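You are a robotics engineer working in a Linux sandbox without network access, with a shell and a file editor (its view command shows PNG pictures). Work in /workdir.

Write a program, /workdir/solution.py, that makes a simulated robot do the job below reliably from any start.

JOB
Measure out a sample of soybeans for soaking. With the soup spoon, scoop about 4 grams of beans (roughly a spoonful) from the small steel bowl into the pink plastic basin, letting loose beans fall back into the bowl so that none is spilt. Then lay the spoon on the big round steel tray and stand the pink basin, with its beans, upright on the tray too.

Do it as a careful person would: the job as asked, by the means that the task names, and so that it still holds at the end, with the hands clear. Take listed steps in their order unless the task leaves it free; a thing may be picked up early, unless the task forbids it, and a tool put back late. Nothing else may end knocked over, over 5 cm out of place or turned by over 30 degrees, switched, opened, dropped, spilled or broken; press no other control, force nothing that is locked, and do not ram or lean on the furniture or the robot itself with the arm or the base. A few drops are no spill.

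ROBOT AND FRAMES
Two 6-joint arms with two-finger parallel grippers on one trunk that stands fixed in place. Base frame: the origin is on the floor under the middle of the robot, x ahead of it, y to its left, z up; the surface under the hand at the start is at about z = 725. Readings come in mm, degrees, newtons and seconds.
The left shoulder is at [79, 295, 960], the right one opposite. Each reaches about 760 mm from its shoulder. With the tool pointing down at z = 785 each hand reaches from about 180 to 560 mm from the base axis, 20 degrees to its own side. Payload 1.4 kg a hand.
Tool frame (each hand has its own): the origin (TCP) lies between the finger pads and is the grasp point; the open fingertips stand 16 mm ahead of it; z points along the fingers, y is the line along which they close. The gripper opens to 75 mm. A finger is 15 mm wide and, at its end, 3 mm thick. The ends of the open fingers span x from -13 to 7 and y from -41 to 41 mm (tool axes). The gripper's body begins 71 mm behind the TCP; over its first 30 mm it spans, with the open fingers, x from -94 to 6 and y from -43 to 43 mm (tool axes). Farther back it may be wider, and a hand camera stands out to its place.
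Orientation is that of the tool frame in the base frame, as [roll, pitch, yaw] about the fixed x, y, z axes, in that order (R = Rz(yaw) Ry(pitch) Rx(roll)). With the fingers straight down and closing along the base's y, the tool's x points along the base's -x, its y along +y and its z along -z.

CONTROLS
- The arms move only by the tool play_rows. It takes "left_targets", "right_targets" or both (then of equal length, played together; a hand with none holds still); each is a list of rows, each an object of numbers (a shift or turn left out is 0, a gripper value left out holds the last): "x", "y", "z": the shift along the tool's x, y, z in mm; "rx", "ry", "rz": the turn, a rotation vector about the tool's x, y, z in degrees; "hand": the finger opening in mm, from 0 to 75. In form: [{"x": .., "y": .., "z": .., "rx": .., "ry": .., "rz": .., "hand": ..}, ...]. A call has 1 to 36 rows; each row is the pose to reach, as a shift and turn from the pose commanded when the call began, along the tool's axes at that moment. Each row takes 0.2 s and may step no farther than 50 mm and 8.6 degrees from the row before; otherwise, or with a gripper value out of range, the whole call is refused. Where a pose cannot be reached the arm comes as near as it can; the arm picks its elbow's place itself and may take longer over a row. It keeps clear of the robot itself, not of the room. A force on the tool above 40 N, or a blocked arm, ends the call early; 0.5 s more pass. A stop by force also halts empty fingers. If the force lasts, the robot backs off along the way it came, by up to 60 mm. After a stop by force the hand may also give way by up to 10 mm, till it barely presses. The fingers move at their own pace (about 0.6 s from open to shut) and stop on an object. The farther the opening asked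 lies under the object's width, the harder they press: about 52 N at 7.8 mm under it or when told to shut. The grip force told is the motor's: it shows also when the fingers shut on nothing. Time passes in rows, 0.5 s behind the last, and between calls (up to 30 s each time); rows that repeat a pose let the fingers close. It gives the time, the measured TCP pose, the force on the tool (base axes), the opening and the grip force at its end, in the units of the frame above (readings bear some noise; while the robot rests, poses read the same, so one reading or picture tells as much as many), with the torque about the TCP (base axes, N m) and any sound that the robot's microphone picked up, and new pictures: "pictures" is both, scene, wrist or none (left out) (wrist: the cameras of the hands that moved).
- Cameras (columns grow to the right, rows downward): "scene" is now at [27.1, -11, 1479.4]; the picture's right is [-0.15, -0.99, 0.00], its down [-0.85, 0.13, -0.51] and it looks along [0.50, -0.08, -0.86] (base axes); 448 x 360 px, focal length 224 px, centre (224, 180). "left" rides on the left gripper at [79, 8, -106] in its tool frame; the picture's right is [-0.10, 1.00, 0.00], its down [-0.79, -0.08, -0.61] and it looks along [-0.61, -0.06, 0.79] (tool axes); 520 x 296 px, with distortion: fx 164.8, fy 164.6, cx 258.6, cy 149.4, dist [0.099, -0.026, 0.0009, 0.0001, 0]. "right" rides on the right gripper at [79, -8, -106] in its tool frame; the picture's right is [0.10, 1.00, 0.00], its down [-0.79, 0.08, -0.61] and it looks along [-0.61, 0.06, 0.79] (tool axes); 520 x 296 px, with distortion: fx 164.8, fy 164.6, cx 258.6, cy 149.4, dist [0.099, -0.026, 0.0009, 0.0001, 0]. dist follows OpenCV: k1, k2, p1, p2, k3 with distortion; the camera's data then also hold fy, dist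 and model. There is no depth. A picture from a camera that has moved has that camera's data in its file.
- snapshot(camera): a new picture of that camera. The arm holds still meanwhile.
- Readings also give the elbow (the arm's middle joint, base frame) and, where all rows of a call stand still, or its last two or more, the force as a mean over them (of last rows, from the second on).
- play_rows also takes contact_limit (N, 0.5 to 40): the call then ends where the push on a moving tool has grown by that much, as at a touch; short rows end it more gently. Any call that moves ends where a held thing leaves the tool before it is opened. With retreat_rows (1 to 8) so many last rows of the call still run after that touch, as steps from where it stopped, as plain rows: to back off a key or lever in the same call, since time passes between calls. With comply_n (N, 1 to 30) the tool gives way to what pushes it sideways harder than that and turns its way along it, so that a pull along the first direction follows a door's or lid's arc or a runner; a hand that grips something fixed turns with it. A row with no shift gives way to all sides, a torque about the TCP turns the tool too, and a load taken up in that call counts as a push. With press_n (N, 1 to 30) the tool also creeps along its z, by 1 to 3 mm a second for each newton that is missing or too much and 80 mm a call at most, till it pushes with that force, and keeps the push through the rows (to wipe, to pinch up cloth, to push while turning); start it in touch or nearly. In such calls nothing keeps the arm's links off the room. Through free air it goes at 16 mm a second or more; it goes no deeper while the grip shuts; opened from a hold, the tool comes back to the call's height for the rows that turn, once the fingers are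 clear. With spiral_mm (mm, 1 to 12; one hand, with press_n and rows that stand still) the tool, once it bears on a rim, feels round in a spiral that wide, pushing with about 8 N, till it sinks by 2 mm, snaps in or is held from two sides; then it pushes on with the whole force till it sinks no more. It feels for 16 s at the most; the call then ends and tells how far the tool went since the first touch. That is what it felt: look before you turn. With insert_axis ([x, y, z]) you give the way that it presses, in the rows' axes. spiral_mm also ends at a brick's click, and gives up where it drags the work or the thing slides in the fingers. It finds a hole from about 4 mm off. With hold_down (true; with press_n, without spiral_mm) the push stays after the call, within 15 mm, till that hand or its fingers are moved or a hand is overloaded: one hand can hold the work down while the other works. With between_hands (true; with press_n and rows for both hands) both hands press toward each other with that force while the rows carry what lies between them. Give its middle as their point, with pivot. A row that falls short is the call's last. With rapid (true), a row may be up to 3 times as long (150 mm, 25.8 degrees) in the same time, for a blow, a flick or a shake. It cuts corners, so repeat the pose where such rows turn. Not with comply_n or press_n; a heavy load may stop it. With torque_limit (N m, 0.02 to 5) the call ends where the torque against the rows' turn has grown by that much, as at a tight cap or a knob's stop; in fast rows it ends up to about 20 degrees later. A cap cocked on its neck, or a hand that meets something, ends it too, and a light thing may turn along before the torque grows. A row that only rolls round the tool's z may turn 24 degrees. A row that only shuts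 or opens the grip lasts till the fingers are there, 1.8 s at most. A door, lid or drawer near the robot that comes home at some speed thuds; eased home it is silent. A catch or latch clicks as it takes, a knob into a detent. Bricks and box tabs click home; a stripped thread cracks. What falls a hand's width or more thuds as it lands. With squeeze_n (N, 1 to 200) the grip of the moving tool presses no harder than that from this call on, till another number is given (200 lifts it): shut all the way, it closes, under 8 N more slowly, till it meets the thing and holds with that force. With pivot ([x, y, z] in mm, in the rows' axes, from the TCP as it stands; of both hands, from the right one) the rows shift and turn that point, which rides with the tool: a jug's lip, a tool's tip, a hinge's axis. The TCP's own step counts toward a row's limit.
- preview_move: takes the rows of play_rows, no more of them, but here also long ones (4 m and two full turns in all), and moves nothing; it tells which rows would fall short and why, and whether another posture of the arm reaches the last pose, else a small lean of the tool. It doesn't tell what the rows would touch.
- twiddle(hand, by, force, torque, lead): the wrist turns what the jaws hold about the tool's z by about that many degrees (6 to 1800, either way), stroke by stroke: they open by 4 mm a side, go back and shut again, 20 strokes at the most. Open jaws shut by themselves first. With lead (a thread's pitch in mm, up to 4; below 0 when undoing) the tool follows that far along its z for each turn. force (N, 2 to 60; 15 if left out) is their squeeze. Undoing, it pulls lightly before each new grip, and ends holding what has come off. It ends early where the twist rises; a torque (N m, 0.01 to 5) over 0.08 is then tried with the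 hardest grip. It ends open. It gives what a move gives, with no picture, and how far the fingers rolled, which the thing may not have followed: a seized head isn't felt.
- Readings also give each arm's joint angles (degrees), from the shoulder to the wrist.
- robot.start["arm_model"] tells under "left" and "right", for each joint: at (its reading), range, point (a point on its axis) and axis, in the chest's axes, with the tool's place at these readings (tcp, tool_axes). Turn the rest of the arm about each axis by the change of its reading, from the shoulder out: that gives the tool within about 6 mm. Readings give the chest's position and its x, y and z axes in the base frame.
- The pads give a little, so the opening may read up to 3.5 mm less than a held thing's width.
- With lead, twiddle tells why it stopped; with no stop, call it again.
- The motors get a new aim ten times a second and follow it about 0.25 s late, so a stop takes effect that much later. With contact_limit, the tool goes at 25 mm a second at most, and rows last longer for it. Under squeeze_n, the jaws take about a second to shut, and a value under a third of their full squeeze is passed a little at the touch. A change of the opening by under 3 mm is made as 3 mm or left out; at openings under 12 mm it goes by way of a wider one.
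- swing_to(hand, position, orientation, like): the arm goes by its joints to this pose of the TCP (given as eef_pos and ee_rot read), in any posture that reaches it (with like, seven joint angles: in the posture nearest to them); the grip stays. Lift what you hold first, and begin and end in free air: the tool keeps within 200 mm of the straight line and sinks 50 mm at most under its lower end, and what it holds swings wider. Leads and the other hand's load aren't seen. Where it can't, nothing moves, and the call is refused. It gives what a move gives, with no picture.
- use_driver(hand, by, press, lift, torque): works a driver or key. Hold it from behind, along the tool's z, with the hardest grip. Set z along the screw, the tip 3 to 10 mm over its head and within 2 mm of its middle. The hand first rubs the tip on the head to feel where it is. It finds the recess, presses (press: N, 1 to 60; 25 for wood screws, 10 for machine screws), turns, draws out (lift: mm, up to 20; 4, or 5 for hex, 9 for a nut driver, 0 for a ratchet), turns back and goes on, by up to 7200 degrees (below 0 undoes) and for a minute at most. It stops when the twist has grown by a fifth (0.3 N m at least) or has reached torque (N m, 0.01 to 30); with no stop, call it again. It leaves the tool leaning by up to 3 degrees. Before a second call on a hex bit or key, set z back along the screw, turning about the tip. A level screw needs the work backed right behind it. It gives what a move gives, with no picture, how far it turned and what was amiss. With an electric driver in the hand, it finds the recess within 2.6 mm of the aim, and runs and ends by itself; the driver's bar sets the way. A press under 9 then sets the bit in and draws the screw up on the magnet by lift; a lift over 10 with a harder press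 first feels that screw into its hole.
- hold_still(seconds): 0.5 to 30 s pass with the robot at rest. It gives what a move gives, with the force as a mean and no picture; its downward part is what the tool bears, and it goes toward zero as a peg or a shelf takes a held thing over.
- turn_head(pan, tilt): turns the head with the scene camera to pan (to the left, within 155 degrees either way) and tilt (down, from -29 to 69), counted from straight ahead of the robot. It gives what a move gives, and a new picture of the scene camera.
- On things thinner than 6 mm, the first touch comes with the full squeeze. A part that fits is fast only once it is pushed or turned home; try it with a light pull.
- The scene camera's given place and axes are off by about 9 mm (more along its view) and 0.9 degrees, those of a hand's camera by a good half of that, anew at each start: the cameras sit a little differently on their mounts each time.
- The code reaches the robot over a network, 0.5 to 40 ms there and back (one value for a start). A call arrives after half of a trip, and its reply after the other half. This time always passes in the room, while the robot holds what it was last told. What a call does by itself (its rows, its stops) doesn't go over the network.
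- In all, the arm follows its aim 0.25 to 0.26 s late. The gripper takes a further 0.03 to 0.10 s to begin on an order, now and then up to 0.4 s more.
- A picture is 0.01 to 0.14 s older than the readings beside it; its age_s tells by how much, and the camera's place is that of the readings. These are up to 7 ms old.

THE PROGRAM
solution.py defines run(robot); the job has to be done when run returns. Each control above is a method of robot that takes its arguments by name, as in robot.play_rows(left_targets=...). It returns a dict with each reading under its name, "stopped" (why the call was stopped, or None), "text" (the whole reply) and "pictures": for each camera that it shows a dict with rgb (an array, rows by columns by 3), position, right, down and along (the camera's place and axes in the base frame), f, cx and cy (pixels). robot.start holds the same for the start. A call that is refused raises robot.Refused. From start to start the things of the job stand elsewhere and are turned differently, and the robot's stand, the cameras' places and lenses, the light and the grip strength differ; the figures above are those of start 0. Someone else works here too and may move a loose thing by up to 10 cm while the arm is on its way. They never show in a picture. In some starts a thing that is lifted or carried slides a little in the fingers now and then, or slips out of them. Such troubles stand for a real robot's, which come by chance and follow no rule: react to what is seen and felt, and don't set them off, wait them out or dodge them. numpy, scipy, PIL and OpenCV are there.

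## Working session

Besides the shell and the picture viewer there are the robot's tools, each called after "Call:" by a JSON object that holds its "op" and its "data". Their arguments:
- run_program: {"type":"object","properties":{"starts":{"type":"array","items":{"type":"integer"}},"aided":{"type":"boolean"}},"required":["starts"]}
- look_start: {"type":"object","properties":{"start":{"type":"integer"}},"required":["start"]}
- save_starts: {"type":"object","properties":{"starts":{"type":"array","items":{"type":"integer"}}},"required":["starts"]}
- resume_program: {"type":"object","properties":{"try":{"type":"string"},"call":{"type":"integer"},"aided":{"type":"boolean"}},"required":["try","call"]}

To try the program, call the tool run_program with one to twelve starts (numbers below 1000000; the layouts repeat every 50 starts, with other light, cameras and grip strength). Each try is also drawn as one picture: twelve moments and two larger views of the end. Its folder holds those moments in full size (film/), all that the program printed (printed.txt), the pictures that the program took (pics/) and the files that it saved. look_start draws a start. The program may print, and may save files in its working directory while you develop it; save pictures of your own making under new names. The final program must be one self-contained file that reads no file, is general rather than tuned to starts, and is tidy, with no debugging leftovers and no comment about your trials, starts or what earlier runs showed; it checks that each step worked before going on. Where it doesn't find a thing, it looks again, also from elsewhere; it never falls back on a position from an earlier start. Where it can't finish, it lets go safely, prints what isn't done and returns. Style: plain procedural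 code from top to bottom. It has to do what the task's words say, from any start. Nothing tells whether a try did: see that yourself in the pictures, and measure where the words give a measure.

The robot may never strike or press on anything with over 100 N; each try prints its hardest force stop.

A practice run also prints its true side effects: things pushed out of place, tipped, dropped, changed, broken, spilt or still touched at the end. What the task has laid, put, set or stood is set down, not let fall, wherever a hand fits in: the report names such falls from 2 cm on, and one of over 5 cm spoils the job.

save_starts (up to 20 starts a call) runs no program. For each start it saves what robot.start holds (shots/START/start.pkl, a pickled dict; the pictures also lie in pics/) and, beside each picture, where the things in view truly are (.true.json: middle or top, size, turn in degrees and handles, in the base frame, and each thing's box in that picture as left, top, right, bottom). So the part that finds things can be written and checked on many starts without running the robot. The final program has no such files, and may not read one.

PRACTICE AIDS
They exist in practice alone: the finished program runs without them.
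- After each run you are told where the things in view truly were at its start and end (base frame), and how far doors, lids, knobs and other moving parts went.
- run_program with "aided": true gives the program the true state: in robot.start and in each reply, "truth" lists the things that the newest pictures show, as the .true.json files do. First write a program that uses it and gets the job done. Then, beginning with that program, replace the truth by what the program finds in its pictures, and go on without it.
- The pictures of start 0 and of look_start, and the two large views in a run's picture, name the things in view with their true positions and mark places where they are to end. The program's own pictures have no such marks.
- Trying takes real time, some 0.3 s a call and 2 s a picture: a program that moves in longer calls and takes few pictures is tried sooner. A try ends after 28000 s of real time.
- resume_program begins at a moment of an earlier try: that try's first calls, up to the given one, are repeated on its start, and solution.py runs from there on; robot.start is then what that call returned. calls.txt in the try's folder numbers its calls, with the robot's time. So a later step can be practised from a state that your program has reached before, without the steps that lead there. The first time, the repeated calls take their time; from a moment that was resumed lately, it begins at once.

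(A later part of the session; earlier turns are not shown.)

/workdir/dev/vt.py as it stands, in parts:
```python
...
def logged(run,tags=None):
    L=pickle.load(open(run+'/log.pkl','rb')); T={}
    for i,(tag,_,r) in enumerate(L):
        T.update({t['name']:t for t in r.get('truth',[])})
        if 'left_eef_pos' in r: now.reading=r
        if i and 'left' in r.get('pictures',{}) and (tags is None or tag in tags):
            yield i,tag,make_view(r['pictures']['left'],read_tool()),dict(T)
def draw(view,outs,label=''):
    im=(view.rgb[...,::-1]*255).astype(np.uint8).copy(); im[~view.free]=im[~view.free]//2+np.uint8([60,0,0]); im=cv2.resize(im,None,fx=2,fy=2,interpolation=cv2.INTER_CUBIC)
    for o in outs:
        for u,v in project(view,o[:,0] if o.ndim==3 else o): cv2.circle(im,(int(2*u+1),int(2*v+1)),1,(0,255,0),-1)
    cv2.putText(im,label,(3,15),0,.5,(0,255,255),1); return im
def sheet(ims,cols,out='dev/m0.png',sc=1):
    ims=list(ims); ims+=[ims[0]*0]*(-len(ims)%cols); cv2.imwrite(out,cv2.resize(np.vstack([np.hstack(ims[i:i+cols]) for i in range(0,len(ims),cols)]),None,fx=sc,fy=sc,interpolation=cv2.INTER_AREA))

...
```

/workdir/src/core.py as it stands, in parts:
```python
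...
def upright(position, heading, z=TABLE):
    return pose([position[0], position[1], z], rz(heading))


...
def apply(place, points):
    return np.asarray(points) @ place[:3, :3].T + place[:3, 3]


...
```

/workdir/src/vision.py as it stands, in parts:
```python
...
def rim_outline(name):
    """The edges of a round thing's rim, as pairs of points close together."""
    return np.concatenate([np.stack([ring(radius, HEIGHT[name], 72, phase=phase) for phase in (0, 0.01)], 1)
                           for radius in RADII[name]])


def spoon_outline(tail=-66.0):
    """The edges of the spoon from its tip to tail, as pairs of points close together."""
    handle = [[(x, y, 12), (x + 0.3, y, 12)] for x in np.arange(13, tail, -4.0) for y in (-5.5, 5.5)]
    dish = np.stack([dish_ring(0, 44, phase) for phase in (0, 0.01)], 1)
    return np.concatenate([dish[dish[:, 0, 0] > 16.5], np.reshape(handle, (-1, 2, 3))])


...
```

View /workdir/runs/030_start146/film.png

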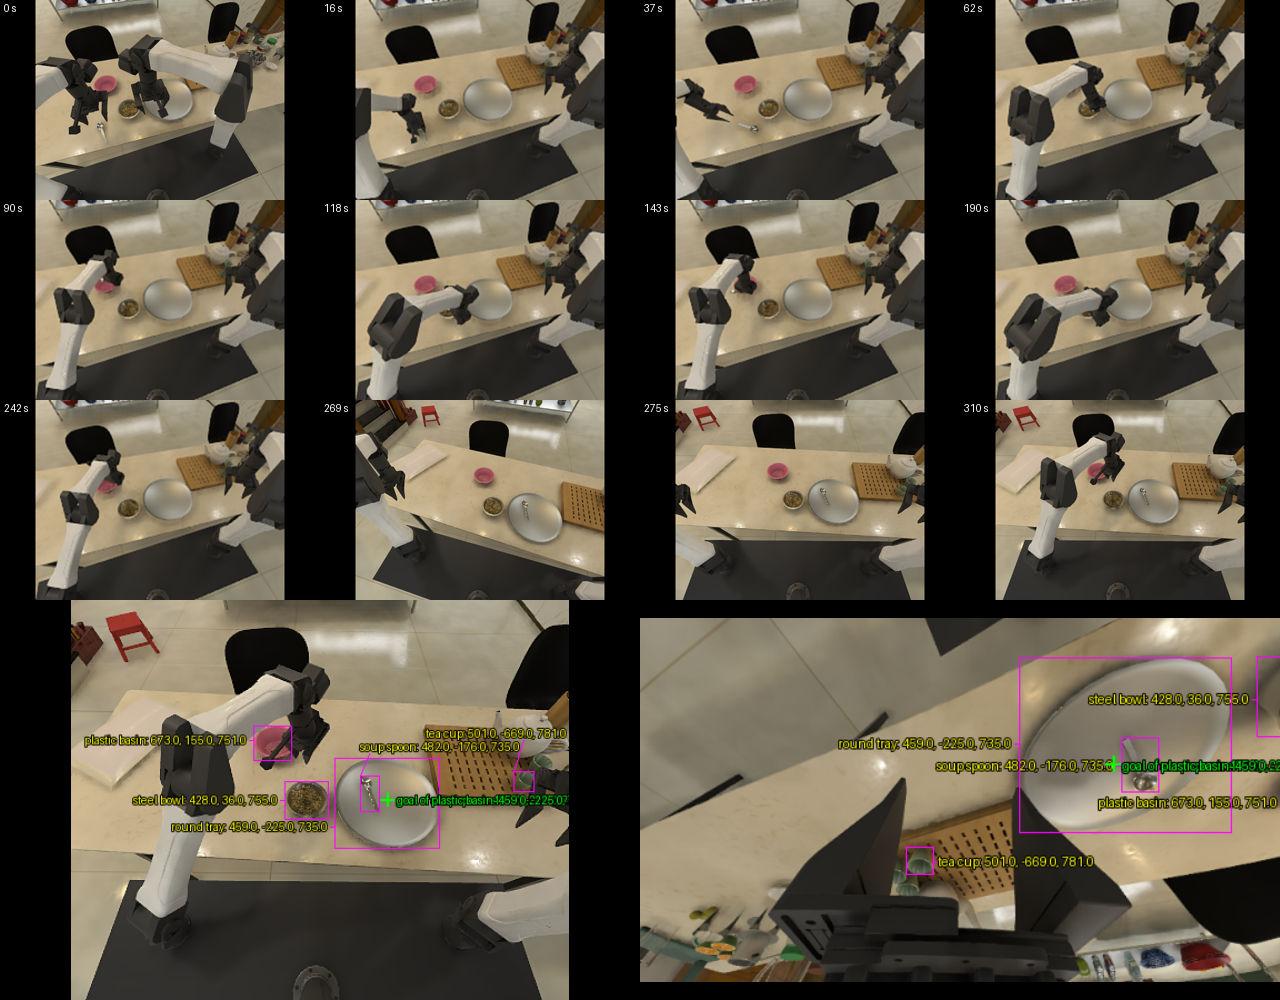

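```bash
cd /workdir && cat dev/vt.py; grep -n "hover\|lay\|at tray" runs/030_start146/dbg.txt | sed -n 1,200p | tail -32 | cut -c1-150; grep -n "TRAYSPOT" runs/030_start146/dbg.txt
```

```text
import pickle,json,glob,sys,time
exec(open('src/core.py').read()); 
exec(open('src/vision.py').read())
np.set_printoptions(precision=1, suppress=True, linewidth=170)
def dbg(*a): pass
NAMES=dict(bowl="steel bowl", basin="plastic basin", tray="round tray")
def shots(s):
    st=pickle.load(open(f'shots/{s}/start.pkl','rb')); T={}
    for c in ('scene','left','right'):
        for t in json.load(open(f'shots/{s}/pics/000_{c}.true.json'))['things']: T[t['name']]=t
    return st,T
def logged(run,tags=None):
    L=pickle.load(open(run+'/log.pkl','rb')); T={}
    for i,(tag,_,r) in enumerate(L):
        T.update({t['name']:t for t in r.get('truth',[])})
        if 'left_eef_pos' in r: now.reading=r
        if i and 'left' in r.get('pictures',{}) and (tags is None or tag in tags):
            yield i,tag,make_view(r['pictures']['left'],read_tool()),dict(T)
def draw(view,outs,label=''):
    im=(view.rgb[...,::-1]*255).astype(np.uint8).copy(); im[~view.free]=im[~view.free]//2+np.uint8([60,0,0]); im=cv2.resize(im,None,fx=2,fy=2,interpolation=cv2.INTER_CUBIC)
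    for o in outs:
        for u,v in project(view,o[:,0] if o.ndim==3 else o): cv2.circle(im,(int(2*u+1),int(2*v+1)),1,(0,255,0),-1)
    cv2.putText(im,label,(3,15),0,.5,(0,255,255),1); return im
def sheet(ims,cols,out='dev/m0.png',sc=1):
    ims=list(ims); ims+=[ims[0]*0]*(-len(ims)%cols); cv2.imwrite(out,cv2.resize(np.vstack([np.hstack(ims[i:i+cols]) for i in range(0,len(ims),cols)]),None,fx=sc,fy=sc,interpolation=cv2.INTER_AREA))

def places(T): now.places={k:np.array([*T[n]['centre'][:2],725.]) for k,n in NAMES.items()}
def scene(run):
    L=pickle.load(open(run+'/log.pkl','rb')); T={}
    for _,_,r in L: T.update({t['name']:t for t in r.get('truth',[])})
    return make_view([r for _,_,r in L[1:] if 'scene' in r.get('pictures',{})][0]['pictures']['scene']),T
def f2(x): return ' '.join(f'{a:.2f}' for a in x)
def serr(P,T):
    s=T['soup spoon']; h=s['yaw']-90
    return '--' if P is None else str(np.r_[rz(-h)@(P[:3,3]-[*s['centre'][:2],s['centre'][2]-6]),wrap(bearing(P[:3,0])-h)])
303:[110] play_rows at bowl t=229.4 p=[629.3, 121.1, 860.5] F=[-7.4, 3.6, -0.4] w=10.9
310:[112] play_rows tip t=236.7 p=[652.3, 198.1, 882.0] F=[0.8, 0.7, 1.0] w=10.9
312:[113] play_rows tip t=242.1 p=[628.9, 103.3, 857.6] F=[-4.3, 2.1, 0.8] w=10.9
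315:[114] play_rows tip t=243.8 p=[558.9, 168.7, 849.4] F=[12.8, -7.3, 0.0] w=10.9
321:[116] play_rows at basin t=244.9 p=[569.2, 179.6, 866.9] F=[-8.7, 3.9, -0.9] w=10.9
329:[118] play_rows at basin t=248.1 p=[473.2, -179.7, 813.5] F=[2.0, -3.4, -0.5] w=10.9
331:[119] snapshot at tray t=None p=None F=None w=None
335:[120] play_rows lay t=249.5 p=[437.5, -184.9, 821.5] F=[-5.9, 14.0, 1.9] w=10.9
337:[121] play_rows lay t=251.5 p=[438.0, -187.4, 762.6] F=[-5.2, 11.1, 2.9] w=10.9
339:[122] play_rows lay t=252.9 p=[442.0, -190.4, 760.3] F=[-5.5, 13.6, 5.6] w=10.9
341:[123] play_rows lay t=253.6 p=[440.8, -188.6, 761.8] F=[4.6, -8.9, -0.9] w=10.9
343:[124] play_rows lay t=254.9 p=[440.6, -188.5, 762.3] F=[1.2, -2.2, 0.9] w=30.0
344:[125] play_rows lay t=256.2 p=[438.0, -182.2, 827.8] F=[-0.7, 1.2, -3.2] w=30.0
346:[126] play_rows hover t=257.9 p=[432.3, -147.5, 847.5] F=[1.2, -0.6, 0.1] w=33.9
348:[127] snapshot hover t=None p=None F=None w=None
353:[128] play_rows survey t=265.1 p=[249.4, 478.8, 959.8] F=[4.5, 3.9, 1.4] w=33.9
357:[130] play_rows survey t=267.2 p=[251.7, 479.8, 960.6] F=[2.9, 1.5, -0.3] w=33.9
362:[133] play_rows survey t=270.6 p=[249.1, 479.2, 958.5] F=[0.9, 0.4, 1.4] w=33.9
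367:[136] play_rows survey t=273.8 p=[249.4, 479.3, 961.3] F=[2.3, 1.9, -0.7] w=33.9
372:[139] play_rows survey t=282.9 p=[391.7, -218.6, 833.9] F=[-4.3, 8.5, 0.4] w=33.9
376:[141] play_rows survey t=287.2 p=[376.7, 50.9, 850.0] F=[0.1, -1.0, 1.9] w=33.9
380:[143] play_rows hover t=291.2 p=[446.3, -160.0, 842.0] F=[2.1, -2.7, 1.5] w=33.9
382:[144] snapshot hover t=None p=None F=None w=None
387:[145] play_rows hover t=295.9 p=[491.0, 187.8, 847.4] F=[-1.9, 0.5, 0.9] w=33.9
389:[146] snapshot hover t=None p=None F=None w=None
391:[147] play_rows hover t=300.2 p=[142.2, 166.0, 896.4] F=[3.3, -2.6, 0.8] w=33.9
393:[148] snapshot hover t=None p=None F=None w=None
396:[149] play_rows hover t=303.2 p=[344.2, 251.0, 849.7] F=[-1.2, -0.2, -0.2] w=33.9
398:[150] snapshot hover t=None p=None F=None w=None
400:[151] play_rows hover t=307.9 p=[484.8, 36.7, 860.3] F=[1.8, -1.2, -0.1] w=33.9
402:[152] snapshot hover t=None p=None F=None w=None
406:[153] play_rows hover t=309.9 p=[482.7, 38.6, 917.8] F=[-7.4, 5.7, -2.0] w=33.9
328:TRAYSPOT [38.3 32.1  4.  12.4] 13.0
334:TRAYSPOT [ 12.2  68.9 -12.3  22.3] 3.6945559750866437
```

```bash
cd /workdir && sed -n 326,352p runs/030_start146/dbg.txt | cut -c1-170; cat > dev/t31.py <<'E'
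exec(open('dev/vt.py').read())
ims=[]
for i,tag,v,T in logged('runs/030_start146'):
    if i in (119,127,140,142,144,150):
        s=T['soup spoon']; P=upright(s['centre'],s['yaw']-90,s['centre'][2]-6)
        ims.append(draw(v,[apply(P,spoon_outline()),apply(upright(T['round tray']['centre'],0),rim_outline('tray'))],f'{i} {tag}'))
sheet(ims,2,sc=0.75)
E
python3 -W ignore dev/t31.py
```

```text
COUNT 5.546371 1.4
FINAL 5.546371
TRAYSPOT [38.3 32.1  4.  12.4] 13.0
[118] play_rows at basin t=248.1 p=[473.2, -179.7, 813.5] F=[2.0, -3.4, -0.5] w=10.9
   want [ 473.5 -183.3  820.2] off [-0.3  3.6 -6.7]
[119] snapshot at tray t=None p=None F=None w=None
   grip [-0.6  0.7 -0.1] [ 0.  -0.2 -0. ] 0.60 0.84
   round tray [ 455.9 -250.7  741.3] 0.28 0.46 0.68
TRAYSPOT [ 12.2  68.9 -12.3  22.3] 3.6945559750866437
[120] play_rows lay t=249.5 p=[437.5, -184.9, 821.5] F=[-5.9, 14.0, 1.9] w=10.9
   want [ 437.6 -183.4  820.5] off [-0.1 -1.5  1. ]
[121] play_rows lay t=251.5 p=[438.0, -187.4, 762.6] F=[-5.2, 11.1, 2.9] w=10.9
   want [ 437.6 -183.4  760.5] off [ 0.4 -4.   2.1]
[122] play_rows lay t=252.9 p=[442.0, -190.4, 760.3] F=[-5.5, 13.6, 5.6] w=10.9
   want [ 437.6 -183.4  746.5] off [ 4.4 -7.  13.8]
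[123] play_rows lay t=253.6 p=[440.8, -188.6, 761.8] F=[4.6, -8.9, -0.9] w=10.9
   want [ 437.6 -183.4  752.2] off [ 3.2 -5.2  9.6]
[124] play_rows lay t=254.9 p=[440.6, -188.5, 762.3] F=[1.2, -2.2, 0.9] w=30.0
[125] play_rows lay t=256.2 p=[438.0, -182.2, 827.8] F=[-0.7, 1.2, -3.2] w=30.0
   want [ 437.6 -183.4  832.2] off [ 0.4  1.2 -4.4]
[126] play_rows hover t=257.9 p=[432.3, -147.5, 847.5] F=[1.2, -0.6, 0.1] w=33.9
   want [ 433.4 -149.8  852.5] off [-1.1  2.3 -5. ]
[127] snapshot hover t=None p=None F=None w=None
   round tray [ 457.5 -263.4  743.2] 0.27 0.54 0.46
   round bowl [404.6  25.1 731.4] 0.32 0.69 0.45
   spoon None 0.35
   confirm [ 481.6 -183.3  729.8   24.3] 0.40 0.85
```

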